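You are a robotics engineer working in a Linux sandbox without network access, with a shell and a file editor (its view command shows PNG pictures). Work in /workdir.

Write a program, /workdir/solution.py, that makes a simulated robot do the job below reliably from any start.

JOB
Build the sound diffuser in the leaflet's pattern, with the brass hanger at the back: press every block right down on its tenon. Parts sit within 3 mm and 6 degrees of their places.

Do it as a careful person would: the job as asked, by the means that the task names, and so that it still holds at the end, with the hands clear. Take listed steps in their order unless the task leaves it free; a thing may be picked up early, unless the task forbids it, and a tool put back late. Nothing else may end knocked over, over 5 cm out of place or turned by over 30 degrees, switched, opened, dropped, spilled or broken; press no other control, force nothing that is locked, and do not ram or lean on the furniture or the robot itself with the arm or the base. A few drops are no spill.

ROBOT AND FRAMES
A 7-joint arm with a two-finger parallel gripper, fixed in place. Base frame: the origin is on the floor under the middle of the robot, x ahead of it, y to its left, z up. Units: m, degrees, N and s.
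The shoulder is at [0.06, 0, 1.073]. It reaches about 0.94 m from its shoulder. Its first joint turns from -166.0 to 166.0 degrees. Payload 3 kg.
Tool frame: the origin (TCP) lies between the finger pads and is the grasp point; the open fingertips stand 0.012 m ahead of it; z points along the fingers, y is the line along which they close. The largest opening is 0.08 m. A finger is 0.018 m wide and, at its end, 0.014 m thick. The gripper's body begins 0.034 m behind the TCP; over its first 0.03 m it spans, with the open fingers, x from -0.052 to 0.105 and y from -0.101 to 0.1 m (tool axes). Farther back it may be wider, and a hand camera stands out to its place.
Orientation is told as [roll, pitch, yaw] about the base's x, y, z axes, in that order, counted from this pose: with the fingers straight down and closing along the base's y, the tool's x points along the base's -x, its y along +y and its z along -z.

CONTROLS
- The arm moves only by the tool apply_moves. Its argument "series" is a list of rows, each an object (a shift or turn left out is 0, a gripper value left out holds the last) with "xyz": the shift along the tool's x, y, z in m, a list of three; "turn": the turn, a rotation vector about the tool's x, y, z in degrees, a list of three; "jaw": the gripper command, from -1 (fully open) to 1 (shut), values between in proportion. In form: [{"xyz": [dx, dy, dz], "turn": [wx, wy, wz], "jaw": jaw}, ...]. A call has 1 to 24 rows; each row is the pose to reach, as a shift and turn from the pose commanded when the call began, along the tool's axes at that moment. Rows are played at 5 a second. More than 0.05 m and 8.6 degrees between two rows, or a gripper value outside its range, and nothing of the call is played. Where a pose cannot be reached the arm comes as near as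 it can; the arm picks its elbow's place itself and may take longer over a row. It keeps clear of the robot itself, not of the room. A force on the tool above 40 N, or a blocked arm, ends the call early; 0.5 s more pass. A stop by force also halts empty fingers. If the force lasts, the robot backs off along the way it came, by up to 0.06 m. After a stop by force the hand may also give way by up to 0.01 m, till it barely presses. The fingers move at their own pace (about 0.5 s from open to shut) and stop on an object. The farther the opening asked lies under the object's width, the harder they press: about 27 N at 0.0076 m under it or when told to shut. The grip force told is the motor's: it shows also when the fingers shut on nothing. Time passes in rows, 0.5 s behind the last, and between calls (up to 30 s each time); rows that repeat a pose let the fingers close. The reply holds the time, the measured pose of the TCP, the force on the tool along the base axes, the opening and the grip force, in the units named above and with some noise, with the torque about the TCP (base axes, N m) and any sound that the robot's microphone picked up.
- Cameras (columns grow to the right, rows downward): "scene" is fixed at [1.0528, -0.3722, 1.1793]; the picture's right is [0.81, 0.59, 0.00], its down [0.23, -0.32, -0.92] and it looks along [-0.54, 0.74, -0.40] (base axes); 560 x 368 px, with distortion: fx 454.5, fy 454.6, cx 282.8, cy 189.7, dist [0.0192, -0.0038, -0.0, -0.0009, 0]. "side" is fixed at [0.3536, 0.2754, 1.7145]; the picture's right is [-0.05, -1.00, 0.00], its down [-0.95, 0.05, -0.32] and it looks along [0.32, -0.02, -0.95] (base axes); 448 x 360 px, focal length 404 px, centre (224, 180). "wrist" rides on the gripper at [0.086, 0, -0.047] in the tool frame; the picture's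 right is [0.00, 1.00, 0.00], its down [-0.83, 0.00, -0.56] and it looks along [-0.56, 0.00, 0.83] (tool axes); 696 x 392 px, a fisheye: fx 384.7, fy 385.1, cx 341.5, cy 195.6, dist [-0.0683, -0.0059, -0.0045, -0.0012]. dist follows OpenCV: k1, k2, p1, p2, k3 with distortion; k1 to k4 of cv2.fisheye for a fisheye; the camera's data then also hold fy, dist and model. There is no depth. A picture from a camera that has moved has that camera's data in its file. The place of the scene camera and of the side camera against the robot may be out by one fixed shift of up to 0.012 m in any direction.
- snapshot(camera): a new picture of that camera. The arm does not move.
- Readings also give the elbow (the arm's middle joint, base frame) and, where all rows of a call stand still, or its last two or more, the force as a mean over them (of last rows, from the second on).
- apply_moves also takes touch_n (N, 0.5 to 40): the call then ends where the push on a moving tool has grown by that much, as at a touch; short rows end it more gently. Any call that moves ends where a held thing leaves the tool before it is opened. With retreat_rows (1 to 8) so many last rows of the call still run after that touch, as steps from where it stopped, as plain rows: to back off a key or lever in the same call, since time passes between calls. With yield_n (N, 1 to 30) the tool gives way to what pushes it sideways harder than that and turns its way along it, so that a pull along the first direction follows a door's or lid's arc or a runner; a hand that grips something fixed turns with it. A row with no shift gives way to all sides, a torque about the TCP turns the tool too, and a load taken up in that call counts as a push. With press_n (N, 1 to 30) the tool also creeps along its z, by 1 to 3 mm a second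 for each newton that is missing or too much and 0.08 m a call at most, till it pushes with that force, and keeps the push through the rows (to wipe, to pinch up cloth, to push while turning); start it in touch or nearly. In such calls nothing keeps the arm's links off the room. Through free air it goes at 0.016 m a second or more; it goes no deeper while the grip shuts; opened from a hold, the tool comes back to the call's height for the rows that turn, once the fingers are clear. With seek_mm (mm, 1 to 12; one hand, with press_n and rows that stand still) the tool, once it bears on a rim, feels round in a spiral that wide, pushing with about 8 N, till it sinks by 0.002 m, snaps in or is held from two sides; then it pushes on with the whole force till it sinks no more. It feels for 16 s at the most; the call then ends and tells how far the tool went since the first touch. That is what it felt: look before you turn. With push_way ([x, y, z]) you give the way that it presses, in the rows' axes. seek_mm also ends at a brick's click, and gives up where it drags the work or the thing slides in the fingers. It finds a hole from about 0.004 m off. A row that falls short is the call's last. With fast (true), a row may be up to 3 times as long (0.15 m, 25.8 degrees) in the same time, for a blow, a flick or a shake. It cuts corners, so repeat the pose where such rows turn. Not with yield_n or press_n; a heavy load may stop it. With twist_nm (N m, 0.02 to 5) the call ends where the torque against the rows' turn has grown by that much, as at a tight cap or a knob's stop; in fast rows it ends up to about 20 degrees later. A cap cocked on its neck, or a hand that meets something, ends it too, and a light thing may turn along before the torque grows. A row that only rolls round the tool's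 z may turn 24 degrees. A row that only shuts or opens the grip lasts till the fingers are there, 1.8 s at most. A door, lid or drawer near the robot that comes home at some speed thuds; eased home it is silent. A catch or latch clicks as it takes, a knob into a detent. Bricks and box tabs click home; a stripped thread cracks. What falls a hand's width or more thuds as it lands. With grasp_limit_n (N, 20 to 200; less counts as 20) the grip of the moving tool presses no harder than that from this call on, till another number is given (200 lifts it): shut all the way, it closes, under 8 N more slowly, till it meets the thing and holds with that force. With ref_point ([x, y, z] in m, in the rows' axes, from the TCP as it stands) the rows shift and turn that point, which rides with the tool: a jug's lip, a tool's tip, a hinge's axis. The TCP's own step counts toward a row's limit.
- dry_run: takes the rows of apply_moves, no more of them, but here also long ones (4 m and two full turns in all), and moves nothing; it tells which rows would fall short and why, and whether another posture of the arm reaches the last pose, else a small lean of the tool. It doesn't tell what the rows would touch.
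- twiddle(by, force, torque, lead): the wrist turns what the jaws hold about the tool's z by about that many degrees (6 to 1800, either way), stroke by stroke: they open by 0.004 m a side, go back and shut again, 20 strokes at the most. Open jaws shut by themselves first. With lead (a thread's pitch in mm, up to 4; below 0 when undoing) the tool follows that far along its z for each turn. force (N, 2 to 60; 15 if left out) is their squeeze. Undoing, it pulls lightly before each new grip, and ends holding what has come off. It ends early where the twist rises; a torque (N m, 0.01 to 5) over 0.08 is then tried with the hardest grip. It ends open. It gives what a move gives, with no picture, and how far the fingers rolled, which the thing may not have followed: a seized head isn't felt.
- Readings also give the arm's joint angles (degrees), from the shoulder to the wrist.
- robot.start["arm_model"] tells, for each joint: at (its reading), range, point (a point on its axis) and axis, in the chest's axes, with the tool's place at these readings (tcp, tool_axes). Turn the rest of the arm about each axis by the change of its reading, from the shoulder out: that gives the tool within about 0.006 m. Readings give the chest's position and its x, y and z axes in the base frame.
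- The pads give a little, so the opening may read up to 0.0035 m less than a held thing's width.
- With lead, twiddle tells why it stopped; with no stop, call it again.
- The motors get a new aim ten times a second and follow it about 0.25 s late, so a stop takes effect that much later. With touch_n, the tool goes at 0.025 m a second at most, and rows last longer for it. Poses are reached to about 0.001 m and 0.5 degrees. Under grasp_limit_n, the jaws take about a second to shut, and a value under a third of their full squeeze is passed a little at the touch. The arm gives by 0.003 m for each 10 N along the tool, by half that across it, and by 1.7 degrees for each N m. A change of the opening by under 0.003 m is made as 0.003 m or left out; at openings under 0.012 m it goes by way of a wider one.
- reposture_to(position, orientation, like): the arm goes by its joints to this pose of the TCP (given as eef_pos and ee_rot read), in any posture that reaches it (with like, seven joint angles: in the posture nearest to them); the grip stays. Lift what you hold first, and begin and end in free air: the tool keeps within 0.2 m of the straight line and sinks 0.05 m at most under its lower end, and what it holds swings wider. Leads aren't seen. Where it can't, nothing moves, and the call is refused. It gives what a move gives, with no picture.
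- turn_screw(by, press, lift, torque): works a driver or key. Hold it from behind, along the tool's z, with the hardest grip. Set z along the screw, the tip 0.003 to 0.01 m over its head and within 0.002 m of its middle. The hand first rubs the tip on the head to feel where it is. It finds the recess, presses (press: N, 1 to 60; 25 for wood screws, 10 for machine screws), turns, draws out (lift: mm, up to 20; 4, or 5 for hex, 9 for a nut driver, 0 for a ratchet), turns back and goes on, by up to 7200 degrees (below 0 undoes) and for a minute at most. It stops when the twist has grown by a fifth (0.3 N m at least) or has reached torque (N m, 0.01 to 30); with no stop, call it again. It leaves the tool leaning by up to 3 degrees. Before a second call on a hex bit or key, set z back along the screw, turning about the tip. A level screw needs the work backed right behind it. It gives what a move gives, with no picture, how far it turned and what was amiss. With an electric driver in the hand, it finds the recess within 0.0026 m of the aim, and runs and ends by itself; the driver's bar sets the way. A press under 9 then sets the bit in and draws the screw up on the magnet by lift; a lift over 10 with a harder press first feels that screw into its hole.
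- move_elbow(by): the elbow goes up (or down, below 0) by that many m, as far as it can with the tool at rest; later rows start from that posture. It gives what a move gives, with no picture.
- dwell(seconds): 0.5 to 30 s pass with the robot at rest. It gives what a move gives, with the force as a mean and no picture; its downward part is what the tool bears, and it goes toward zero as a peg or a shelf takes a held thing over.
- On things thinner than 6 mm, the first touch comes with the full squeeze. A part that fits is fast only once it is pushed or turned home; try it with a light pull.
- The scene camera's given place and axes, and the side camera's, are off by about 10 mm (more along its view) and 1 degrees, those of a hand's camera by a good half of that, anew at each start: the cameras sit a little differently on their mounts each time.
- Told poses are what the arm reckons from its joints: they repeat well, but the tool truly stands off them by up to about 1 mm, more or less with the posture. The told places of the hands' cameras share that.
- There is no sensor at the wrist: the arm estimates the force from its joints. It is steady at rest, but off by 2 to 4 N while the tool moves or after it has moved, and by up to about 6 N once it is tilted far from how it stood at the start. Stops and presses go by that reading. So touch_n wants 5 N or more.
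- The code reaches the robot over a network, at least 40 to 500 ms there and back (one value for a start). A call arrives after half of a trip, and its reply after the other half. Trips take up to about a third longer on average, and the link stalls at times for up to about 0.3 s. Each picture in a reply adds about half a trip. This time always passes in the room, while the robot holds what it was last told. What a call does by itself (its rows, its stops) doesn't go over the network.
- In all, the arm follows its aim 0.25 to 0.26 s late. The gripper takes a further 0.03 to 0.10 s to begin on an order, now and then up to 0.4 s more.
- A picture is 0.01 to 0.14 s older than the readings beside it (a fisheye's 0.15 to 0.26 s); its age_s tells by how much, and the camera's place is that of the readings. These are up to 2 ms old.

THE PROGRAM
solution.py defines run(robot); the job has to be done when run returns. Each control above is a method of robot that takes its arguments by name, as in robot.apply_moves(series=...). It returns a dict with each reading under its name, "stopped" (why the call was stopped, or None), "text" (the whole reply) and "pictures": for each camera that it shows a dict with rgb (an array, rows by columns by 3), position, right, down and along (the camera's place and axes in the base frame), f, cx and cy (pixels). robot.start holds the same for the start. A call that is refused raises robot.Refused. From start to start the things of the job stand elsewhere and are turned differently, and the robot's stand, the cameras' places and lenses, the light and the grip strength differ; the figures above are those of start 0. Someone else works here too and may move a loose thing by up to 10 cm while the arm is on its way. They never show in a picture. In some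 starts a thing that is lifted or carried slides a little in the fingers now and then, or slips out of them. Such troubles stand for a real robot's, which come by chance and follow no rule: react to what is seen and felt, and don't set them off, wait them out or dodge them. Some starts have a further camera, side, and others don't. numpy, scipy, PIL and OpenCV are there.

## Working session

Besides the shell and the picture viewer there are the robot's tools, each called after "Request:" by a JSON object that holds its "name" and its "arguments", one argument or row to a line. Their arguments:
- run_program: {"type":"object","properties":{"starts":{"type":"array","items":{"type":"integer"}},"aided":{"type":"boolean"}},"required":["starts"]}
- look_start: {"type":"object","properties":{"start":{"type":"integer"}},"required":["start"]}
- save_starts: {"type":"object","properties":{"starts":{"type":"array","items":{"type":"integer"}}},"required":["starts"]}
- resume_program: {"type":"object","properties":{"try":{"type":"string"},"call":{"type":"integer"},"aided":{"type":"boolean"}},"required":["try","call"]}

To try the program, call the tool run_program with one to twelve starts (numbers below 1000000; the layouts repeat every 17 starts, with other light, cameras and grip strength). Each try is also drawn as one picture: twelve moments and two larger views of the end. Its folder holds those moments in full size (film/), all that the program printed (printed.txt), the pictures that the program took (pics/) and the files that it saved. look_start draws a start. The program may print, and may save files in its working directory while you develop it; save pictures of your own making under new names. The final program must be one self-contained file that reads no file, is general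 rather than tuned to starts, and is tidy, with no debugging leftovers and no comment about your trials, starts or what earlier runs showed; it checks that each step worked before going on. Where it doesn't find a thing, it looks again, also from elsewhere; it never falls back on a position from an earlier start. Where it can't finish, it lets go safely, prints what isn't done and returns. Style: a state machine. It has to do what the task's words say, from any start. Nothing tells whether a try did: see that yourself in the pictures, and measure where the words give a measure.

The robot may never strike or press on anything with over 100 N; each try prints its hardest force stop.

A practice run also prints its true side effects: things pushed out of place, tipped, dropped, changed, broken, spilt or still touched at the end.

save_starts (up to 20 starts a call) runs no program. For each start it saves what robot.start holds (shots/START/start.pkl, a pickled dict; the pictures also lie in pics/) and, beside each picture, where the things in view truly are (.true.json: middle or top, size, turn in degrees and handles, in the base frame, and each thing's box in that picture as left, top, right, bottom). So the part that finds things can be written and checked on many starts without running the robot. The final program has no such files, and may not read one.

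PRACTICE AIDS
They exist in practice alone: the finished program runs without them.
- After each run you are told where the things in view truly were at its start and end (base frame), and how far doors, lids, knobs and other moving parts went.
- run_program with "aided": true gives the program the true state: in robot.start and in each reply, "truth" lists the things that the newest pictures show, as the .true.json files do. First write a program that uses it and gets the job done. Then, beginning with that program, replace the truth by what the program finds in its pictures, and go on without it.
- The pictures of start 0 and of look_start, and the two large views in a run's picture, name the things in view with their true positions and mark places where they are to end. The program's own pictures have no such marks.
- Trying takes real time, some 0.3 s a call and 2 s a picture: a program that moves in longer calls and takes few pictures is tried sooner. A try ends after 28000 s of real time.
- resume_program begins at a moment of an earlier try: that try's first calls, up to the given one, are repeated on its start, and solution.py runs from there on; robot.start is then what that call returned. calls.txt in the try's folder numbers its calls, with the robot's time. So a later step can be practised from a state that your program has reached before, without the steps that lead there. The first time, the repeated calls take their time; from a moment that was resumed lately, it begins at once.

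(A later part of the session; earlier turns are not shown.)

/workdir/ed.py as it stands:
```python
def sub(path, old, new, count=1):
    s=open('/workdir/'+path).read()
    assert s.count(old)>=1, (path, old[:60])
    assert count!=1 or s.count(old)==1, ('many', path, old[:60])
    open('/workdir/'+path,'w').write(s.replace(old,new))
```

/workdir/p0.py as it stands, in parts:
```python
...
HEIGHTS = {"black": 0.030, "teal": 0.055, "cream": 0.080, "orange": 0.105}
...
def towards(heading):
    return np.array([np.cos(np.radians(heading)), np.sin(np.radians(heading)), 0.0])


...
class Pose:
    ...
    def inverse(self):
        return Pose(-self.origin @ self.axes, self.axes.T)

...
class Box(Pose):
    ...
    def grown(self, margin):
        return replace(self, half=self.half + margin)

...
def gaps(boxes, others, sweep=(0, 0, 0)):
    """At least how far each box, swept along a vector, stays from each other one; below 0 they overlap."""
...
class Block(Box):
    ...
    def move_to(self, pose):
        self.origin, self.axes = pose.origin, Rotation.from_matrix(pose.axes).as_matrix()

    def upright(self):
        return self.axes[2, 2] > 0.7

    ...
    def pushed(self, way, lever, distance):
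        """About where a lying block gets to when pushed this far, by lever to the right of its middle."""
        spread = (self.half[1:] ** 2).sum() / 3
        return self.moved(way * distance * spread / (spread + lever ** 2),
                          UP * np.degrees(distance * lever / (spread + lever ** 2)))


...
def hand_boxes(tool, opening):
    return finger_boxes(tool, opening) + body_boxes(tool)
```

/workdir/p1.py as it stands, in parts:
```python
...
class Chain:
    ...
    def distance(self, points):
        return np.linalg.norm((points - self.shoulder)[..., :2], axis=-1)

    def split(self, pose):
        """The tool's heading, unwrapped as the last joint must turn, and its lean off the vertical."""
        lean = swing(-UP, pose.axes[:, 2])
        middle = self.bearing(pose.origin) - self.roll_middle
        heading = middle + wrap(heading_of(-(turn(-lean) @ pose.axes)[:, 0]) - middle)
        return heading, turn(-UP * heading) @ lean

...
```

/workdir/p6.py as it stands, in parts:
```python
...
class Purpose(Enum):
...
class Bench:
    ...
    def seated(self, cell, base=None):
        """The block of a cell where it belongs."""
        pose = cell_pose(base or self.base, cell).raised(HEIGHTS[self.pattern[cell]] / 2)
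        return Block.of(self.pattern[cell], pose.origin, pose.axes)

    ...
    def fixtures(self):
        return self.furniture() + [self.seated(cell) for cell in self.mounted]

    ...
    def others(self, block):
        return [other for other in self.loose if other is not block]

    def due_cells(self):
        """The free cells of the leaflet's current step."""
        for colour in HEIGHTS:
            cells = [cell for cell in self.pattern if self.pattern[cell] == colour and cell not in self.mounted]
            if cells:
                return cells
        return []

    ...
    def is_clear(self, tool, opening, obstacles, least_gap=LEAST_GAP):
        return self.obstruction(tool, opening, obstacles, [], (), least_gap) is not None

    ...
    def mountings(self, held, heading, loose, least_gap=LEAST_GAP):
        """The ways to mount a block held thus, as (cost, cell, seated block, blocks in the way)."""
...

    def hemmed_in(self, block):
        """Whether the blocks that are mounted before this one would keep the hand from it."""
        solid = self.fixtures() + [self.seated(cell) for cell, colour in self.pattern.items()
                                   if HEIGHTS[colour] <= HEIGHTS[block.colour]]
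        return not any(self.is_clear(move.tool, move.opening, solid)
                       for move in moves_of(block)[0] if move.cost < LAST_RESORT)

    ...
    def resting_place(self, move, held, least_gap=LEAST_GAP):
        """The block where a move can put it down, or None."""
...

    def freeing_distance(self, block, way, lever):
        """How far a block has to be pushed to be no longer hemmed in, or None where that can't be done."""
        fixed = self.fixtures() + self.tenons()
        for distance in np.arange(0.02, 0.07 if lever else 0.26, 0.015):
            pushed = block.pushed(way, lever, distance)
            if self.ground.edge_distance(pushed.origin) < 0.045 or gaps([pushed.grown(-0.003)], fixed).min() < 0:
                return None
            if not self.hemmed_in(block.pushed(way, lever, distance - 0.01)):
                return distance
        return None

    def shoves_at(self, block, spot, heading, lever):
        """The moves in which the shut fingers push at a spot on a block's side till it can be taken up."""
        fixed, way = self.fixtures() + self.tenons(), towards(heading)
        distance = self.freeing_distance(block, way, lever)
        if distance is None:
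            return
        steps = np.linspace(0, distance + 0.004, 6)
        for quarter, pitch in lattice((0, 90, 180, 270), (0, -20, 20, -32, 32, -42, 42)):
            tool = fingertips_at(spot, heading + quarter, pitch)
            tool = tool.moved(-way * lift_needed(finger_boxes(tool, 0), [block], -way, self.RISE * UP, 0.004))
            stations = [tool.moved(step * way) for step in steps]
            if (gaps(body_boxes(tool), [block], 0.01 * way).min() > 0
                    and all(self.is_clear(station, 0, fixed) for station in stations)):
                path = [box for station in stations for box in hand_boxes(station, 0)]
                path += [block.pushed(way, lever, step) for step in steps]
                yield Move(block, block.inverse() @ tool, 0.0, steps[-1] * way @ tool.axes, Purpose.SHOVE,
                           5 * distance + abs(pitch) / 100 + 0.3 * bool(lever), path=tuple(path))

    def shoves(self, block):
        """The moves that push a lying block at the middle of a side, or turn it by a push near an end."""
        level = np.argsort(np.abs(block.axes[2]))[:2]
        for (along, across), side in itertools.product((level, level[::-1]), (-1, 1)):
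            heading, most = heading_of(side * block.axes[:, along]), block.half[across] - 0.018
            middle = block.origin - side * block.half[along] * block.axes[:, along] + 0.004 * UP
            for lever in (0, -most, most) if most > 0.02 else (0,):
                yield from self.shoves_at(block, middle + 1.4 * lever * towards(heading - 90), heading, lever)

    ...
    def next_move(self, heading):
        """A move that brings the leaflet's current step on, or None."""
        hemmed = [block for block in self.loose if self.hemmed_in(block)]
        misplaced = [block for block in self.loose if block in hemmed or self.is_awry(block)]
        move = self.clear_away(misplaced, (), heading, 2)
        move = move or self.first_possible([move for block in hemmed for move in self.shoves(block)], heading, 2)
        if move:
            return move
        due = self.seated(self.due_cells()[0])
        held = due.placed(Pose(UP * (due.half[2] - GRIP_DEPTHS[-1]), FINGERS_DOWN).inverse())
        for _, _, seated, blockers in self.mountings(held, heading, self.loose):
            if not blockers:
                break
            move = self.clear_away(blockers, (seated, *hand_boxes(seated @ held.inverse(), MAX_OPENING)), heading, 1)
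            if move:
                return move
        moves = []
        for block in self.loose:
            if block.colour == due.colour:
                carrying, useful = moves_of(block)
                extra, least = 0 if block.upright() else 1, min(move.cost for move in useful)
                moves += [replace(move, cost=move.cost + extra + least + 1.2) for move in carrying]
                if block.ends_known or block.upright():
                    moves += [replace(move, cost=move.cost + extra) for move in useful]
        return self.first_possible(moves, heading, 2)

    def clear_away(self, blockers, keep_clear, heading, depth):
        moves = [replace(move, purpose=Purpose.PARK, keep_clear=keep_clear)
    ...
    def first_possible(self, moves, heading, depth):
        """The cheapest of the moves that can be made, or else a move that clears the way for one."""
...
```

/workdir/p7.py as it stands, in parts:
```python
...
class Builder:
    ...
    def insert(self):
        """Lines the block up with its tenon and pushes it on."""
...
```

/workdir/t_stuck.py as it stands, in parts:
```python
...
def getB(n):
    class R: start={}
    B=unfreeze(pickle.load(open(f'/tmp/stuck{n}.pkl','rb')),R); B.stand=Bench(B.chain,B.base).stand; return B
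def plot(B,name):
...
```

```bash
cd /workdir && cat p7.py; cat t_monte.py t_stuck.py
```

```text
# ---------------------------------------------------------------------------------------------
# The state machine
# ---------------------------------------------------------------------------------------------

# Views of the work: the spot to the right of and behind the base's middle, the camera's heading
# against the way to the back, its slant off the vertical, and its distance.
SURVEY_VIEWS = [(0, 0, -75, 22, 0.27), (0.26, 0, -60, 25, 0.30), (0.28, -0.03, 0, 5, 0.30), (0.26, 0, 75, 25, 0.30),
                (0, 0, 110, 10, 0.27), (0, 0, 0, 40, 0.30), (0, 0.2, 0, 48, 0.36), (0, 0, 0, 8, 0.25),
                (-0.26, 0, -70, 22, 0.30), (-0.28, -0.03, 0, 10, 0.32), (-0.26, 0, 70, 25, 0.30)]
# The tries at pressing a block home: the force, and the spot's distance from the middle of the top.
PRESSES = ((22, 0), (30, 0), (32, 0.008), (32, -0.008))


class State(Enum):
    FIND_BASE = auto()
    SURVEY = auto()
    SEARCH = auto()
    PLAN = auto()
    INSPECT = auto()
    APPROACH = auto()
    SHOVE = auto()
    GRASP = auto()
    CARRY = auto()
    SET_DOWN = auto()
    INSERT = auto()
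    PRESS = auto()
    CHECK = auto()
    GIVE_UP = auto()
    DONE = auto()


class Builder:
    """Each state is the method of its name, which gives the next state."""
    MAX_SETBACKS, MAX_PLANS = 30, 130
    GUARD = 8.0

    def __init__(self, robot):
        self.robot = robot
        self.arm = Arm(robot)
        self.chain = self.arm.chain
        self.camera = Camera()
        self.bench = None
        self.move = None       # the move under way
        self.held = None       # its block, in the tool frame, while it is in the hand
        self.target = None     # where that block is to go
        self.cell = None
        self.doubts = []       # places where things weren't as expected
        self.inspected = []
        self.just_searched = False
        self.setbacks = self.plans = 0
        self.reason = ""

    def run(self, state=State.FIND_BASE):
        while state is not State.DONE:
            if self.setbacks > self.MAX_SETBACKS or self.plans > self.MAX_PLANS:
                state = self.fail("too many setbacks")
            try:
                state = getattr(self, state.name.lower())()
            except (self.robot.Refused, ValueError, cv2.error) as error:
                state = State.DONE if state is State.GIVE_UP else self.fail(f"{state.name} broke off ({error})")

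    # Helpers

    def fail(self, reason):
        self.reason = reason
        return State.GIVE_UP

    def setback(self, *places):
        """Notes that a step went wrong, and goes on to look at the places concerned."""
        self.setbacks += 1
        self.doubts += places
        if self.move:
            self.move.setbacks += 1
            self.move.block.setbacks += 1
        if self.held and self.holding():
            return State.CARRY
        if self.held:
            self.held = None
            self.arm.go(self.arm.aim.moved(0.06 * way_up(self.arm.aim)))
        return State.SEARCH

    def holding(self):
        return abs(self.arm.opening - self.move.width + 0.001) < 0.004

    def heading(self):
        return self.chain.split(self.arm.aim)[0]

    def boxes_at(self, tool):
        """The hand, and what it holds with room for that to slide down."""
        if self.held:
            block = self.held.carried_by(tool)
            return hand_boxes(tool, self.move.width) + [block, block.raised(-0.015)]
        return hand_boxes(tool, MAX_OPENING)

    def obstacles(self):
        bench = self.bench
        return bench.fixtures() + bench.tenons() + bench.loose + ([] if self.held else [bench.ceiling()])

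    def above(self, tool):
        return self.bench.clear_above(tool, self.boxes_at, self.obstacles())

    def travel(self, *ends):
        """Takes the hand and what it holds to the first of the poses that has a clear way. Tells whether it did."""
        routes = (self.bench.route(self.arm.aim, end, self.arm.joints, self.boxes_at, self.obstacles(), bool(self.held))
                  for end in ends)
        route = next(filter(None, routes), None)
        if route is None or not self.arm.play(route):
            return False
        self.arm.raise_elbow()
        return True

    def look(self):
        return View(self.arm.picture(), self.camera, self.arm.pose, self.arm.opening)

    def look_from(self, requests):
        """Pictures for the (target, heading, slant, distance) that the arm can get to, with open fingers."""
        self.arm.go(self.above(self.arm.aim))
        self.arm.set_jaws(MAX_OPENING)
        poses = [self.bench.viewpoint(*request) for request in requests]
        return [self.look() for pose in poses if pose and self.travel(pose)]

    def look_all_over(self, attempt):
        """The survey's pictures, from other places at each attempt."""
        base, back = self.bench.base, heading_of(self.bench.base.axes[:, 1])
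        wider, turned, farther = ((1.0, 0, 0.0), (1.4, 30, 0.02), (0.6, -30, 0.04))[attempt]
        return self.look_from((base.to_world([u * wider, v, 0]), back + heading + turned, slant, distance + farther)
                              for u, v, heading, slant, distance in SURVEY_VIEWS)

    def take_stock(self, views):
        """Keeps the loose blocks that the views bear out or don't show, and looks for the rest."""
        bench = self.bench
        for block in list(bench.loose):
            others = bench.assembly() + bench.others(block)
            if colour_share(block, views, others)[1] >= 20:
                settled = settle(block, views, others)
                before, after = evidence(block, views, others), evidence(settled, views, others)
                if max(before, after) < 0.42:
                    bench.loose.remove(block)
                elif after > before + 0.1:
                    block.move_to(settled)
        known = bench.assembly()[1:] + bench.loose
        bench.loose += find_blocks(views, bench.base, bench.ground, known, bench.furniture())
        for block in bench.loose:
            read_ends(block, views, bench.assembly() + bench.others(block))

    def measure_held(self, view):
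        others = self.bench.assembly() + self.bench.loose
        held = fit_in_hand(self.held, view, others)
        if held:
            block = held.carried_by(view.tool)
            read_ends(block, [view], others)
            self.held = block.carried_by(view.tool.inverse())
        return held is not None

    def let_go(self, opening):
        """Opens the fingers, and gives the block where it was left."""
        block = self.held.carried_by(self.arm.pose)
        self.arm.set_jaws(opening)
        self.held = None
        return block

    # States

    def find_base(self):
        scene = self.robot.start["pictures"]["scene"]
        hint = scene["position"] + scene["along"] * (BENCH_HEIGHTS.mean() - scene["position"][2]) / scene["along"][2]
        for radius, aside in itertools.product((0.5, 0.4, 0.6), (0, -20, 20, -45, 45)):
            bearing = self.chain.bearing(hint) + aside
            self.arm.go(Pose(self.chain.shoulder + towards(bearing) * radius, tool_axes(bearing, 8)))
            base = spot_base(self.look())
            if base:
                self.bench = Bench(self.chain, base)
                return State.SURVEY
        return self.fail("the base wasn't found")

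    def survey(self):
        bench, views = self.bench, []
        for attempt in range(3):
            views += self.look_all_over(attempt)
            base = calibrate(self.camera, bench.base, views)
            leaflet = base and find_leaflet(views, base)
            if not leaflet:
                continue
            bench.base, bench.leaflet = base, leaflet
            self.take_stock(views)
            bench.pattern = read_pattern(views, leaflet, bench.loose) or {}
            if bench.pattern:
                bench.ground = Ground(views, bench.base, bench.assembly() + bench.loose)
                return State.SEARCH if bench.lacking() else State.PLAN
        return self.fail("the base couldn't be measured or the leaflet couldn't be read")

    def search(self):
        bench = self.bench
        places = []
        for place in self.doubts:
            if all(np.linalg.norm((place - other)[:2]) > 0.1 for other in places):
                places.append(np.r_[place[:2], bench.base.origin[2]])
        self.doubts, self.move, self.just_searched = [], None, True
        views = self.look_from([(place, self.chain.bearing(place) + turned + 15 * (self.setbacks % 3 - 1), slant, 0.3)
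                                for place in places for turned, slant in ((-70, 25), (0, 10), (0, 35), (80, 25))])
        for attempt in range(4):
            if views:
                self.take_stock(views)
            if attempt == 3 or views and not bench.lacking():
                return State.PLAN
            views += self.look_all_over(attempt)

    def plan(self):
        bench = self.bench
        self.plans += 1
        if not bench.due_cells():
            return State.CHECK
        if self.block_to_inspect():
            return State.INSPECT
        self.move = bench.next_move(self.heading())
        if self.move:
            return State.APPROACH
        if self.just_searched:
            return self.fail("no block of the next step can be found and taken up")
        return self.setback()

    def block_to_inspect(self):
        colour = self.bench.pattern[self.bench.due_cells()[0]]
        return next((block for block in self.bench.loose if block.colour == colour and not block.upright()
                     and not block.ends_known and block not in self.inspected), None)

    def inspect(self):
        """Looks at a lying block's ends for the mortise."""
        bench, block = self.bench, self.block_to_inspect()
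        self.inspected.append(block)
        others = bench.assembly() + bench.others(block)
        ends = [(block.to_world(UP * end * block.half[2]), heading_of(-end * block.axes[:, 2])) for end in (-1, 1)]
        for face, heading in sorted(ends, key=lambda end: abs(wrap(end[1] - self.chain.bearing(block.origin)))):
            pose = not block.ends_known and bench.viewpoint(face, heading, 48, 0.28, others + [bench.leaflet])
            if pose and self.travel(pose):
                view = self.look()
                if evidence(block, [view], others) > 0.35:
                    read_ends(block, [view], others)
        return State.PLAN

    def approach(self):
        """Goes over the block, and checks that it and its neighbours are where they were."""
        bench, move, block = self.bench, self.move, self.move.block
        poses = [self.above(move.tool.moved(-back * move.tool.axes[:, 2])) for back in (0.07, 0.03, 0)]
        if not self.travel(*sorted(poses, key=lambda pose: self.chain.posture(pose) is None)):
            return self.setback(block.origin)
        self.arm.set_jaws(MAX_OPENING)
        view = self.look()
        others = bench.assembly() + bench.others(block)
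        seen = fit(block, outline_of(others, 14), [view], freedom_of(0.005, 0.005, yaw=6))
        if evidence(seen, [view], others) < (0.2 if self.just_searched else 0.35):
            return self.setback(block.origin)
        for other in [] if self.just_searched else bench.others(block):
            share, count = colour_share(other, [view], bench.assembly() + bench.others(other))
            if count >= 12 and share < 0.5:
                return self.setback(other.origin)
        self.just_searched = False
        block.move_to(seen)
        if read_ends(block, [view], others):
            return State.PLAN
        room = gaps(hand_boxes(move.tool, move.opening), bench.fixtures() + bench.others(block),
                    bench.RISE * way_up(move.tool)).min()
        if room < 0.001:
            return State.PLAN
        return State.SHOVE if move.purpose is Purpose.SHOVE else State.GRASP

    def shove(self):
        move, arm = self.move, self.arm
        end = move.tool.moved(move.tool.axes @ move.aim)
        arm.set_jaws(0.0)
        if self.travel(self.above(move.tool)) and arm.go(move.tool, touch_n=self.GUARD):
            arm.go(end, step=0.005, touch_n=12)
            arm.go(arm.aim.moved(-0.006 * unit(end.origin - move.tool.origin)))
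            move.block.move_to(move.path[-1])
        return self.setback(move.block.origin)

    def grasp(self):
        move, arm = self.move, self.arm
        arm.set_jaws(move.opening)
        if not (self.travel(self.above(move.tool)) and arm.go(move.tool, touch_n=self.GUARD)):
            return self.setback(move.block.origin)
        arm.set_jaws(0.0)
        if not self.holding():
            arm.set_jaws(move.opening)
            return self.setback(move.block.origin)
        self.held = move.held().moved(-move.tool.to_local(arm.pose.origin) * [1, 0, 1])
        self.bench.loose.remove(move.block)
        return State.CARRY

    def carry(self):
        """Lifts the block, sees how it sits in the hand, and takes it to where it is to go."""
        bench, move = self.bench, self.move
        self.arm.go(self.above(self.arm.aim))
        if not self.holding():
            return self.setback(self.arm.pose.origin)
        seen = self.measure_held(self.look())
        self.cell = self.target = None
        if move.purpose is Purpose.MOUNT and seen and move.setbacks < 2:
            ways = [way for way in bench.mountings(self.held, self.heading(), bench.loose, 0.001) if not way[3]]
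            if ways:
                _, self.cell, self.target, _ = ways[0]
        for purpose, gap in itertools.product((move.purpose, Purpose.PARK), (bench.LEAST_GAP, 0.0)):
            self.target = self.target or bench.resting_place(replace(move, purpose=purpose), self.held, gap)
        self.target = self.target or move.block
        self.held.setbacks += self.target is move.block or move.purpose is Purpose.MOUNT and not self.cell
        if not self.travel(self.above(self.target @ self.held.inverse())) or not self.holding():
            move.keep_clear += (self.target,)
            return self.setback(self.arm.pose.origin)
        return State.INSERT if self.cell else State.SET_DOWN

    def set_down(self):
        arm = self.arm
        self.measure_held(self.look())
        goal = self.target @ self.held.inverse()
        arm.go(goal.raised(arm.aim.origin[2] - goal.origin[2]))
        if self.holding() and arm.go(goal.raised(0.005), touch_n=self.GUARD):
            arm.go(goal.raised(-0.009), step=0.002, touch_n=6)
        if not (self.holding() and arm.stopped and arm.miss(goal)[0] < 0.007):
            self.move.keep_clear += (self.target,)
            return self.setback(goal.origin)
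        block = self.let_go(self.move.opening)
        self.bench.loose.append(block.moved(UP * (self.target.origin[2] - block.origin[2]), block.lean()))
        arm.go(self.above(arm.aim))
        return State.PLAN

    def insert(self):
        """Lines the block up with its tenon and pushes it on."""
        bench, arm = self.bench, self.arm
        quarter = 90 * round(heading_of(self.target.axes[:, 0] @ bench.base.axes) / 90)
        for _ in range(3):
            view = self.look()
            if not self.measure_held(view):
                return self.setback(arm.pose.origin)
            bench.refit_base([view], bench.loose + [self.held.carried_by(view.tool)])
            self.target = bench.seated(self.cell).moved(rotation=UP * quarter)
            goal = self.target @ self.held.inverse()
            over = self.above(goal)
            shift, angle = np.linalg.norm((over.origin - arm.pose.origin)[:2]), arm.miss(over)[1]
            arm.go(over)
            if shift < 0.003 and angle < 2:
                break
        ready = goal.raised(TENON_HEIGHT + 0.004)
        if not (self.holding() and arm.go(ready, touch_n=self.GUARD)):
            return self.setback(goal.origin)
        arm.snaps = 0

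        def proud():
            return arm.pose.origin[2] - goal.origin[2]

        arm.go(goal, step=0.001, touch_n=12)
        if self.holding() and proud() > TENON_HEIGHT - 0.005:
            arm.play([arm.aim] * 3, press_n=14, seek_mm=4, push_way=(-UP @ arm.aim.axes).tolist())
        if not self.holding() or proud() > TENON_HEIGHT - 0.005:
            return self.setback(goal.origin)
        self.let_go(RELEASE_OPENING)
        return State.PRESS

    def press(self):
        """Presses the block home with the shut fingers, harder and at other spots till it snaps."""
        bench, arm = self.bench, self.arm
        top = self.target.to_world(UP * self.target.half[2])
        bench.mounted.append(self.cell)
        arm.go(self.above(arm.aim))
        arm.set_jaws(0.0)
        touching = bench.pressing(top, self.heading())
        if touching and self.travel(self.above(touching)):
            for force, aside in PRESSES:
                spot = touching.moved(aside * towards(self.heading()))
                arm.go(spot.raised(0.013))
                arm.go(spot.raised(-0.018), step=0.0012, touch_n=force)
                proud = arm.pose.origin[2] - touching.origin[2]
                if arm.snaps or proud < -0.005:
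                    break
            arm.go(self.above(arm.aim))
            if -0.005 < proud < (0.005 if arm.snaps else 0.0012):
                self.move = None
                return State.PLAN
        bench.mounted.pop()
        return self.setback(top)

    def check(self):
        """Looks the diffuser over from above, which also leaves the hand clear of it."""
        bench = self.bench
        back = heading_of(bench.base.axes[:, 1])
        views = self.look_from([(bench.base.origin, back + turned, 3, 0.34) for turned in (-60, 60, 0)])
        bench.refit_base(views, [])
        boxes = bench.assembly()
        missing = [cell for cell, block in zip(bench.mounted, boxes[1:])
                   if colour_share(block, views, [box for box in boxes if box is not block])[0] < 0.5]
        if missing:
            bench.mounted = [cell for cell in bench.mounted if cell not in missing]
            return self.setback(bench.base.origin)
        print("The diffuser is built: all 16 blocks are pressed home.")
        return State.DONE

    def give_up(self):
        """Tells what isn't done, puts a held block back, and lifts the hand clear."""
        free = self.bench and [f"{colour} at row {row + 1}, column {column + 1}" for (row, column), colour
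                               in self.bench.pattern.items() if (row, column) not in self.bench.mounted]
        print(f"Stopped, as {self.reason}. Not mounted: {'; '.join(free) if free else 'all blocks'}.")
        if self.held:
            goal = self.move.block @ self.held.inverse()
            self.travel(self.above(goal))
            self.arm.go(self.arm.aim.raised(goal.origin[2] - self.arm.aim.origin[2]), touch_n=self.GUARD)
            self.let_go(self.move.opening)
        if self.bench:
            self.arm.go(self.above(self.arm.aim).raised(0.05))
        return State.DONE


def run(robot):
    Builder(robot).run()
# planner-only Monte Carlo on made-up layouts: t_monte.py seed0 seed1
exec(open('/workdir/rp.py').read())
_ECHO=False
RUNS=sorted(d.split('/')[-1] for r in ('018','021') for d in glob.glob(f'/workdir/runs/{r}_*'))
GRIDPOS={'orange':[(166,-80),(244,-80),(-244,80),(-322,0)],'cream':[(-166,-80),(-166,0),(-244,-80),(-244,0)],'teal':[(166,80),(244,0),(-166,80),(-322,-80)],'black':[(166,0),(244,80),(322,0),(322,-80)]}
def place(B,rng,col,at,spread,lying,others,yaw=None,tries=200):
    for k in range(tries):
        p=at+np.r_[rng.normal(0,spread*(1+k/40),2),0]
        ax=B.base.axes@turn(UP*(rng.uniform(0,360) if yaw is None else yaw))@(turn([0,90,0]) if lying else np.eye(3))
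        b=Block.of(col,p,ax); b.ends_known=True
        on=B.ground.mat.contains(np.r_[p[:2],B.ground.table_top])
        b=b.raised((B.ground.mat_top if on else B.ground.table_top)+b.rise()-b.origin[2])
        if gaps([b],[B.leaflet]+B.assembly()+others).min()>0.001 and B.ground.edge_distance(b.origin)>.015 and (on or gaps([b],[B.ground.mat])[0,0]>0): return b
def make(seed):
    rng=np.random.default_rng(seed); run=RUNS[seed%len(RUNS)]
    b=thaw(run,[s[0] for s in states(run) if s[1]=='plan'][0],'plan'); _RUNS.clear(); B=b.bench; B.stand=Bench(B.chain,B.base).stand; B.loose=[]; later=[]; p=rng.uniform(.1,.4)
    for col,ps in GRIDPOS.items():
        for u,v in ps:
            at=B.base.to_world([u/1e3,v/1e3,0])
            if rng.random()<p and (B.chain.distance(at)<.8 or col=='black'): later.append((col,at))
            else: B.loose.append(place(B,rng,col,at,0,False,[],rng.uniform(-4,4)))
    for col,at in later: B.loose.append(place(B,rng,col,at,.012,col!='black',B.loose))
    return run,B,rng
def sim(seed):
    run,B,rng=make(seed); L=[]; heading=45; t0=time.time(); moved=rng.integers(0,30); slip=rng.choice([0,.15])
    while B.due_cells() and len(L)<75:
        m=B.next_move(heading)
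        if not m: L.append('STUCK'); break
        held=m.held(); b=m.block; tag=b.colour[0]+('' if b.upright() else '_')
        if len(L)==moved:
            n=place(B,rng,b.colour,b.origin+towards(rng.uniform(0,360))*rng.uniform(.04,.09),.004,not b.upright(),B.others(b))
            if n: b.move_to(n)
            L.append('~'+tag); continue
        if m.purpose is Purpose.SHOVE: b.move_to(m.path[-1]); L.append('sh:'+tag); continue
        if m.purpose is Purpose.MOUNT: w=B.mountings(held,B.chain.split(m.tool)[0],B.others(b))[0]; goal=w[2]
        else: goal=B.resting_place(m,held)
        heading=B.chain.split(goal@held.inverse())[0]
        if rng.random()<slip:
            n=place(B,rng,b.colour,b.origin+(goal.origin-b.origin)*max(0,rng.uniform(-1.2,.8)),.02,rng.random()<(.3 if b.colour=='black' else .6),B.others(b))
            if n: b.move_to(n); b.setbacks+=1; L.append('!'+tag); continue
        if m.purpose is Purpose.MOUNT: B.loose.remove(b); B.mounted.append(w[1]); L.append(tag.upper())
        else: b.move_to(goal); L.append(m.purpose.name[:2].lower()+':'+tag)
    ok=not B.due_cells()
    print(seed,run[4:],'OK' if ok else 'FAIL',len(L),'%.0fs'%(time.time()-t0),' '.join(L),'' if ok else ' | '+' '.join(b.colour[0]+('' if b.upright() else '_')+uv(B,b.origin)+'r%.2f'%B.chain.distance(b.origin) for b in B.loose),flush=True)
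    if not ok: pickle.dump(freeze(B),open(f'/tmp/stuck{seed}.pkl','wb'))
if __name__=='__main__':
    for s in range(int(sys.argv[1]),int(sys.argv[2])): sim(s)
exec(open('/workdir/rp.py').read())
_ECHO=False
def getB(n):
    class R: start={}
    B=unfreeze(pickle.load(open(f'/tmp/stuck{n}.pkl','rb')),R); B.stand=Bench(B.chain,B.base).stand; return B
def plot(B,name):
    im=np.full((600,1100,3),255,np.uint8); P=lambda p:(B.base.to_local(p)[...,:2]*[1000,-1000]+[540,300]).astype(np.int32)
    g=B.ground; m=cv2.resize(np.uint8(g.to_edge>0)[::-1],None,fx=4,fy=4,interpolation=0); im[20:20+m.shape[0],20:20+m.shape[1]][m[:,:1080]>0]=225
    C={'black':(40,40,40),'teal':(140,130,20),'cream':(120,200,220),'orange':(20,120,240)}
    for b in [g.mat,B.leaflet]+B.assembly()+B.loose:
        h=cv2.convexHull(P(b.corners())); c=C.get(getattr(b,'colour',0))
        cv2.fillConvexPoly(im,h,c) if c else cv2.polylines(im,[h],1,(0,0,0))
    for r in (.4,.8): cv2.circle(im,tuple(map(int,P(B.chain.shoulder))),int(r*1000),(0,0,255))
    cv2.imwrite(f'/workdir/v/{name}.png',cv2.resize(im,None,fx=.6,fy=.6,interpolation=cv2.INTER_AREA))
if __name__=='__main__':
  for n in sys.argv[1:]:
    B=getB(n); plot(B,'stuck'+n); print(n,B.due_cells())
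    for x in B.loose:
        if x.colour!=B.pattern[B.due_cells()[0]]: continue
        print(x.colour,uv(B,x.origin),dg(B.base.axes.T@x.axes[:,2],2),'hem',B.hemmed_in(x),'opts',[(len(bl)) for c,m,bl in B.options(sum(moves_of(x),[]),45)][:20])
        for k in range(3):
            for s in (-1,1):
                if abs(x.axes[2,k])<.5:
                    w=towards(heading_of(s*x.axes[:,k])); print('  ',dg(B.base.axes.T@w,2),[B.freeing_distance(x,w,l) for l in (0,-.034,.034)])
        print('  shoves',len(list(B.shoves(x))))
    m=B.next_move(45); print('next',m and (m.purpose,m.block.colour))
```

```bash
cd /workdir && export OMP_NUM_THREADS=1 && cat > /tmp/e1.py <<'EOF'
import sys; sys.path.insert(0,'/workdir')
from ed import sub
sub('p6.py','''    def hemmed_in(self, block):
        """Whether the blocks that are mounted before this one would keep the hand from it."""
        solid = self.fixtures() + [self.seated(cell) for cell, colour in self.pattern.items()
                                   if HEIGHTS[colour] <= HEIGHTS[block.colour]]
        return not any(self.is_clear(move.tool, move.opening, solid)
''','''    def hemmed_in(self, block, among=()):
        """Whether the blocks that are mounted before this one, or the given ones, would keep the hand from it."""
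        earlier = [self.seated(cell) for cell, colour in self.pattern.items()
                   if HEIGHTS[colour] <= HEIGHTS[block.colour]]
        return not any(self.is_clear(move.tool, move.opening, [*self.fixtures(), *earlier, *among])
''')
sub('p6.py','def freeing_distance(self, block, way, lever):','def freeing_distance(self, block, way, lever, among):')
sub('p6.py','if not self.hemmed_in(block.pushed(way, lever, distance - 0.01)):','if not self.hemmed_in(block.pushed(way, lever, distance - 0.01), among):')
sub('p6.py','def shoves_at(self, block, spot, heading, lever):','def shoves_at(self, block, spot, heading, lever, among):')
sub('p6.py','distance = self.freeing_distance(block, way, lever)\n','distance = self.freeing_distance(block, way, lever, among)\n')
sub('p6.py','''                path = [box for station in stations for box in hand_boxes(station, 0)]
                path += [block.pushed(way, lever, step) for step in steps]
''','''                path = [box for station in stations for box in hand_boxes(station, 0)]
                path += [block.pushed(way, lever, step).grown(-0.005) for step in steps]
''')
sub('p6.py','def shoves(self, block):','def shoves(self, block, among=()):')
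sub('p6.py','''                yield from self.shoves_at(block, middle + 1.4 * lever * towards(heading - 90), heading, lever)''',
'''                yield from self.shoves_at(block, middle + 1.4 * lever * towards(heading - 90), heading, lever, among)''')
sub('p6.py','''        return self.first_possible(moves, heading, 2)

    def clear_away(''','''        wanted = [block for block in self.loose if block.colour == due.colour]
        return self.first_possible(moves, heading, 2) or self.thin_out(wanted, heading)

    def thin_out(self, wanted, heading):
        """A move that makes room round blocks which can't be taken up, as their neighbours can't either; or None."""
        zone = tuple(block.grown(0.06) for block in wanted)
        crowd = [block for block in self.loose if zone and gaps([block], zone).min() < 0]
        stuck = [block for block in crowd if self.hemmed_in(block, self.others(block))]
        return (self.clear_away([block for block in crowd if block not in stuck], zone, heading, 2) or
                self.first_possible([move for block in stuck for move in self.shoves(block, self.others(block))],
                                    heading, 2))

    def clear_away(''')
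EOF
python /tmp/e1.py && grep -n "def grown" -A6 p0.py && grep -n "def pushed" -A12 p*.py && grep -n "def move_to" -A6 p*.py && grep -n "^HEIGHTS\|^BLOCK_WIDTH\|^PITCH\|^WORK_AREA" p*.py && cat rp.py | head -60
```

```text
136:    def grown(self, margin):
137-        return replace(self, half=self.half + margin)
138-
139-    def corners(self):
140-        return self.to_world(lattice((-1, 1), (-1, 1), (-1, 1)) * self.half)
141-
142-    def rise(self):
p0.py:212:    def pushed(self, way, lever, distance):
p0.py-213-        """About where a lying block gets to when pushed this far, by lever to the right of its middle."""
p0.py-214-        spread = (self.half[1:] ** 2).sum() / 3
p0.py-215-        return self.moved(way * distance * spread / (spread + lever ** 2),
p0.py-216-                          UP * np.degrees(distance * lever / (spread + lever ** 2)))
p0.py-217-
p0.py-218-
p0.py-219-def tool_axes(heading, pitch=0.0):
p0.py-220-    """The tool's axes with the camera facing along heading; pitch leans the hand that way."""
p0.py-221-    return turn(UP * heading) @ turn([0, pitch, 0]) @ FINGERS_DOWN
p0.py-222-
p0.py-223-
p0.py-224-def fingertips_at(point, heading, pitch):
p0.py:201:    def move_to(self, pose):
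p0.py-202-        self.origin, self.axes = pose.origin, Rotation.from_matrix(pose.axes).as_matrix()
p0.py-203-
p0.py-204-    def upright(self):
p0.py-205-        return self.axes[2, 2] > 0.7
p0.py-206-
p0.py-207-    def lean(self):
p0.py:19:HEIGHTS = {"black": 0.030, "teal": 0.055, "cream": 0.080, "orange": 0.105}
p0.py:20:BLOCK_WIDTH, BEVEL = 0.045, 0.0003
p0.py:26:WORK_AREA = ((-0.52, 0.54), (-0.25, 0.28))  # to the right of and behind the base's middle
# offline replay: exec this; b = thaw('008_start0', call, 'state')
exec(open('/workdir/dev.py').read())
exec(compile(open('/workdir/dbg.py').read(),'/workdir/dbg.py','exec'),globals())
_ECHO=True
class Diverged(BaseException): pass
class Replay:
    class Refused(Exception): pass
    def __init__(s,run,n=0,strict=True): s.start,s.rec=load(run); s.i=n; s.strict=strict
    def __getattr__(s,name):
        if name.startswith('_'): raise AttributeError(name)
        def call(**kw):
            if s.i>=min(len(s.rec),int(os.environ.get("UPTO",10**6))): raise Diverged('end')
            n,k,r=s.rec[s.i]
            if n!=name or s.strict and 'series' in kw and (np.abs(np.array(kw['series'][-1]['xyz'])-k['series'][-1]['xyz']).max()>.003): raise Diverged(f'call {s.i+1}: {name} vs {n}')
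            s.i+=1; return reply(r)
        return call
def reply(r):
    r=dict(r)
    if r.get('pictures'): r['pictures']={k:dict(p,rgb=cv2.imdecode(p['rgb'],1)) for k,p in r['pictures'].items()}
    return r
_RUNS={}
def rundir(run): return glob.glob(f'/workdir/runs/{run}*')[0]
def load(run):
    if run not in _RUNS: _RUNS[run]=pickle.load(open(rundir(run)+'/rec.pkl','rb'))
    return _RUNS[run]
def states(run): return pickle.load(open(rundir(run)+'/states.pkl','rb'))
def thaw(run,call,state,strict=True):
    "the builder at the start of that state, the last one begun at or before call"
    n,name,data=[s for s in states(run) if s[0]<=call and s[1]==state][-1]
    rec=Recorder(Replay(run,n,strict)); rec.n=n
    return unfreeze(data,rec)
def step(b,state):
    try: return getattr(b,state)()
    except Diverged as e: print('diverged',e)
def pose_of(r): return Pose(np.array(r['eef_pos']),Rotation.from_euler('xyz',r['ee_rot'],degrees=True).as_matrix()@FINGERS_DOWN)
def view_at(run,call,camera):
    rec=load(run)[1]; r=next(x[2] for x in rec[call-1::-1] if x[0]!='snapshot')
    return View(reply(rec[call-1][2])['pictures']['wrist'],camera,pose_of(r),r['gripper_width'])
def snaps(run,a=0,b=10**6): return [i for i,x in enumerate(load(run)[1],1) if x[0]=='snapshot' and a<i<=b]
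```

```bash
cd /workdir && export OMP_NUM_THREADS=1 && cat build.sh && cat dev.py | head -5 && cat > t_cont.py <<'EOF'
# continue a stuck bench with the planner only
exec(open('/workdir/t_stuck.py').read().split("if __name__")[0])
for n in sys.argv[1:]:
    B=getB(n); L=[]; heading=45; t0=time.time(); worst=0
    while B.due_cells() and len(L)<60:
        t1=time.time(); m=B.next_move(heading); worst=max(worst,time.time()-t1)
        if not m: L.append('STUCK'); break
        held=m.held(); b=m.block; tag=b.colour[0]+('' if b.upright() else '_')
        if m.purpose is Purpose.SHOVE: b.move_to(m.path[-1]); L.append('sh%.0f:'%(1e3*np.linalg.norm(m.aim))+tag); continue
        if m.purpose is Purpose.MOUNT: w=B.mountings(held,B.chain.split(m.tool)[0],B.others(b))[0]; goal=w[2]
        else: goal=B.resting_place(m,held)
        heading=B.chain.split(goal@held.inverse())[0]
        if m.purpose is Purpose.MOUNT: B.loose.remove(b); B.mounted.append(w[1]); L.append(tag.upper())
        else: b.move_to(goal); L.append(m.purpose.name[:2].lower()+':'+tag)
    print(n,'OK' if not B.due_cells() else 'FAIL','%.0fs worst %.0fs'%(time.time()-t0,worst),' '.join(L),flush=True)
EOF
(python t_cont.py 40 59 > /tmp/c1.txt 2>&1 &) ; python t_cont.py 97 106; sleep 20; cat /tmp/c1.txt
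```

```text
#!/bin/sh
# build.sh [final | extra.py]
cd /workdir; if [ "$1" = final ]; then cat p[0-9].py > solution.py; else cat p[0-9].py dbg.py $1 > solution.py; fi; python3 -m py_compile solution.py && wc -l solution.py
import pickle,json,glob,os,sys,time
for _p in sorted(glob.glob('/workdir/p[0-9].py')): exec(compile(open(_p).read(),_p,'exec'),globals())
np.set_printoptions(precision=4,suppress=True,linewidth=170)
def survey(n,run='006'):
    f=glob.glob(f'/workdir/runs/*_start{n}/survey.pkl')[0]
97 OK 24s worst 16s sh54:c_ pr:c_ C pr:c_ C O O O O
106 OK 86s worst 81s sh24:o_ pr:c_ C O pr:o_ O pr:o_ O pr:o_ pr:o_ O
```

```bash
cd /workdir && sleep 60; cat /tmp/c1.txt; ps aux | grep t_cont | head -3
```

```text
agent     8484  0.0  0.0   4320  2656 ?        S    01:30   0:00 grep t_cont
```

```bash
cd /workdir && export OMP_NUM_THREADS=1 && pkill -f t_cont; cat > /tmp/d40.py <<'EOF'
exec(open('/workdir/t_stuck.py').read().split("if __name__")[0])
B=getB(40); plot(B,'stuck40')
for b in B.loose: print(b.colour,b.upright(),uv(B,b.origin),'r%.2f'%B.chain.distance(b.origin),'hem',B.hemmed_in(b),B.hemmed_in(b,B.others(b)),b.setbacks)
heading=45
for k in range(4):
    t=time.time(); m=B.next_move(heading); print('%.0fs'%(time.time()-t),m and (m.purpose,m.block.colour,uv(B,m.block.origin)),flush=True)
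    if not m: break
    held=m.held(); b=m.block
    if m.purpose is Purpose.SHOVE: b.move_to(m.path[-1]); continue
    if m.purpose is Purpose.MOUNT: w=B.mountings(held,B.chain.split(m.tool)[0],B.others(b))[0]; goal=w[2];B.loose.remove(b); B.mounted.append(w[1])
    else: goal=B.resting_place(m,held); b.move_to(goal)
    print('  ->',uv(B,goal.origin))
EOF
timeout 500 python /tmp/d40.py
```

```text
orange True (-450,-139) r0.49 hem False False 0
orange False (-259,-162) r0.40 hem False True 1
orange True (-244,80) r0.64 hem False False 0
cream True (230,0) r0.69 hem False False 0
teal True (-322,-80) r0.49 hem False True 0
orange False (-319,8) r0.58 hem False True 0
cream False (-420,110) r0.70 hem False False 0
cream False (-252,-87) r0.47 hem False True 0
cream False (-252,-16) r0.54 hem False True 0
teal False (-175,72) r0.63 hem False False 0
86s (<Purpose.PARK: 3>, 'orange', '(-244,80)')
  -> (-279,180)
73s (<Purpose.PARK: 3>, 'teal', '(-175,72)')
  -> (400,-119)
71s (<Purpose.PARK: 3>, 'teal', '(400,-119)')
  -> (250,-169)
27s (<Purpose.PREPARE: 2>, 'teal', '(250,-169)')
  -> (330,-89)
```

View /workdir/v/stuck40.png

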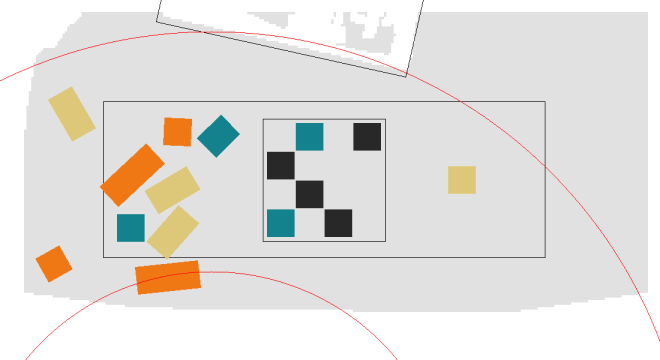

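```bash
cd /workdir && export OMP_NUM_THREADS=1 && (timeout 570 python t_cont.py 40 > /tmp/c1.txt 2>&1 &) ; timeout 570 python t_cont.py 59 19 65; wait; sleep 5; cat /tmp/c1.txt
```

```text
59 OK 127s worst 90s sh39:o_ pa:o_ sh39:c_ pr:c_ C pr:c_ C O O pr:o_ O pr:o_ O
19 OK 7s worst 2s sh84:c_ pr:c_ pr:c_ C O O O O
65 OK 2s worst 2s sh99:o_ pr:o_ O
```

```bash
cd /workdir && export OMP_NUM_THREADS=1 && (nohup python t_monte.py 120 160 > /tmp/m1.txt 2>&1 &) ; sleep 400; cat /tmp/c1.txt; cut -c1-150 /tmp/m1.txt
```

```text
40 OK 410s worst 98s pa:o pa:t_ pa:t_ pr:t_ T sh39:o_ pa:c_ pa:o_ T C pr:c_ C pa:o pr:c_ C pr:c_ pr:c_ C O O pr:o_ O pr:o_ O
120 start200 OK 23 19s B B pa:t ~b B B T T pa:o T pa:o T C C C pr:c_ C O O pr:o_ O pr:o_ O 
121 start201 OK 28 28s pa:t !b B B pa:o B pa:o B T T pa:o T pr:t_ !t_ !t_ pr:t_ pr:t_ T C C C C O ~o O O pr:o_ O 
122 start202 FAIL 32 156s pa:o_ B B !b pa:t !b B pr:b_ pr:b_ B T pa:c pa:c_ T !o !c T pr:t_ ~t_ pr:t_ !t T !c !c pr:c_ C pa:o pr:c_ pr:c_ C pa:o_ STUC
123 start203 OK 40 38s ~b pa:t B B B B !t T T pa:c_ !t pr:t_ T pr:t_ !t_ pr:t_ pr:t_ T C C C pr:c_ C pr:o_ !o pr:o_ !o pr:o_ O pa:o_ pr:o_ O pr:o_ !o 
124 start204 OK 34 32s pa:o B pa:o pa:t B pa:t pr:b B pa:t pr:b ~b B T T T pa:o T C C pr:c_ C pa:o_ pr:c_ !c !c_ C O O !o O !o_ pr:o_ pr:o_ O 
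```

```bash
cd /workdir && export OMP_NUM_THREADS=1 && grep FAIL /tmp/m1.txt; timeout 500 python t_stuck.py 122
```

```text
122 start202 FAIL 32 156s pa:o_ B B !b pa:t !b B pr:b_ pr:b_ B T pa:c pa:c_ T !o !c T pr:t_ ~t_ pr:t_ !t T !c !c pr:c_ C pa:o pr:c_ pr:c_ C pa:o_ STUCK  | o(243,-80)r0.61 o(-229,170)r0.73 c_(-167,-82)r0.47 c_(-156,-15)r0.54 o_(460,-129)r0.73 o_(-429,70)r0.69
122 [(1, 1), (3, 3)]
cream (-167,-82) [-0.95 0.33 -0.00] hem False opts [1, 1, 1, 1, 1, 1, 1, 1, 1, 1, 1, 1, 1, 1, 1, 1, 1, 1, 1, 1]Traceback (most recent call last):
  File "/workdir/t_stuck.py", line 24, in <module>
    w=towards(heading_of(s*x.axes[:,k])); print('  ',dg(B.base.axes.T@w,2),[B.freeing_distance(x,w,l) for l in (0,-.034,.034)])
                                                                            ~~~~~~~~~~~~~~~~~~^^^^^^^
TypeError: Bench.freeing_distance() missing 1 required positional argument: 'among'
```

View /workdir/v/stuck122.png

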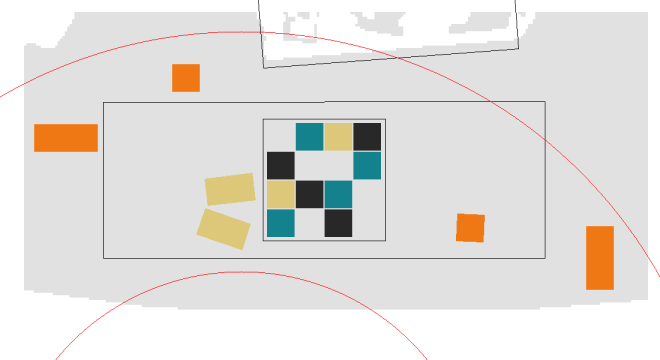

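```bash
cd /workdir && export OMP_NUM_THREADS=1 && sed -i 's/B.freeing_distance(x,w,l)/B.freeing_distance(x,w,l,B.others(x))/' t_stuck.py && (nohup python t_monte.py 160 200 > /tmp/m2.txt 2>&1 &) ; sleep 570; cat /tmp/m1.txt /tmp/m2.txt | awk '{print $3}' | sort | uniq -c
```

```text
      1 FAIL
     38 OK
```

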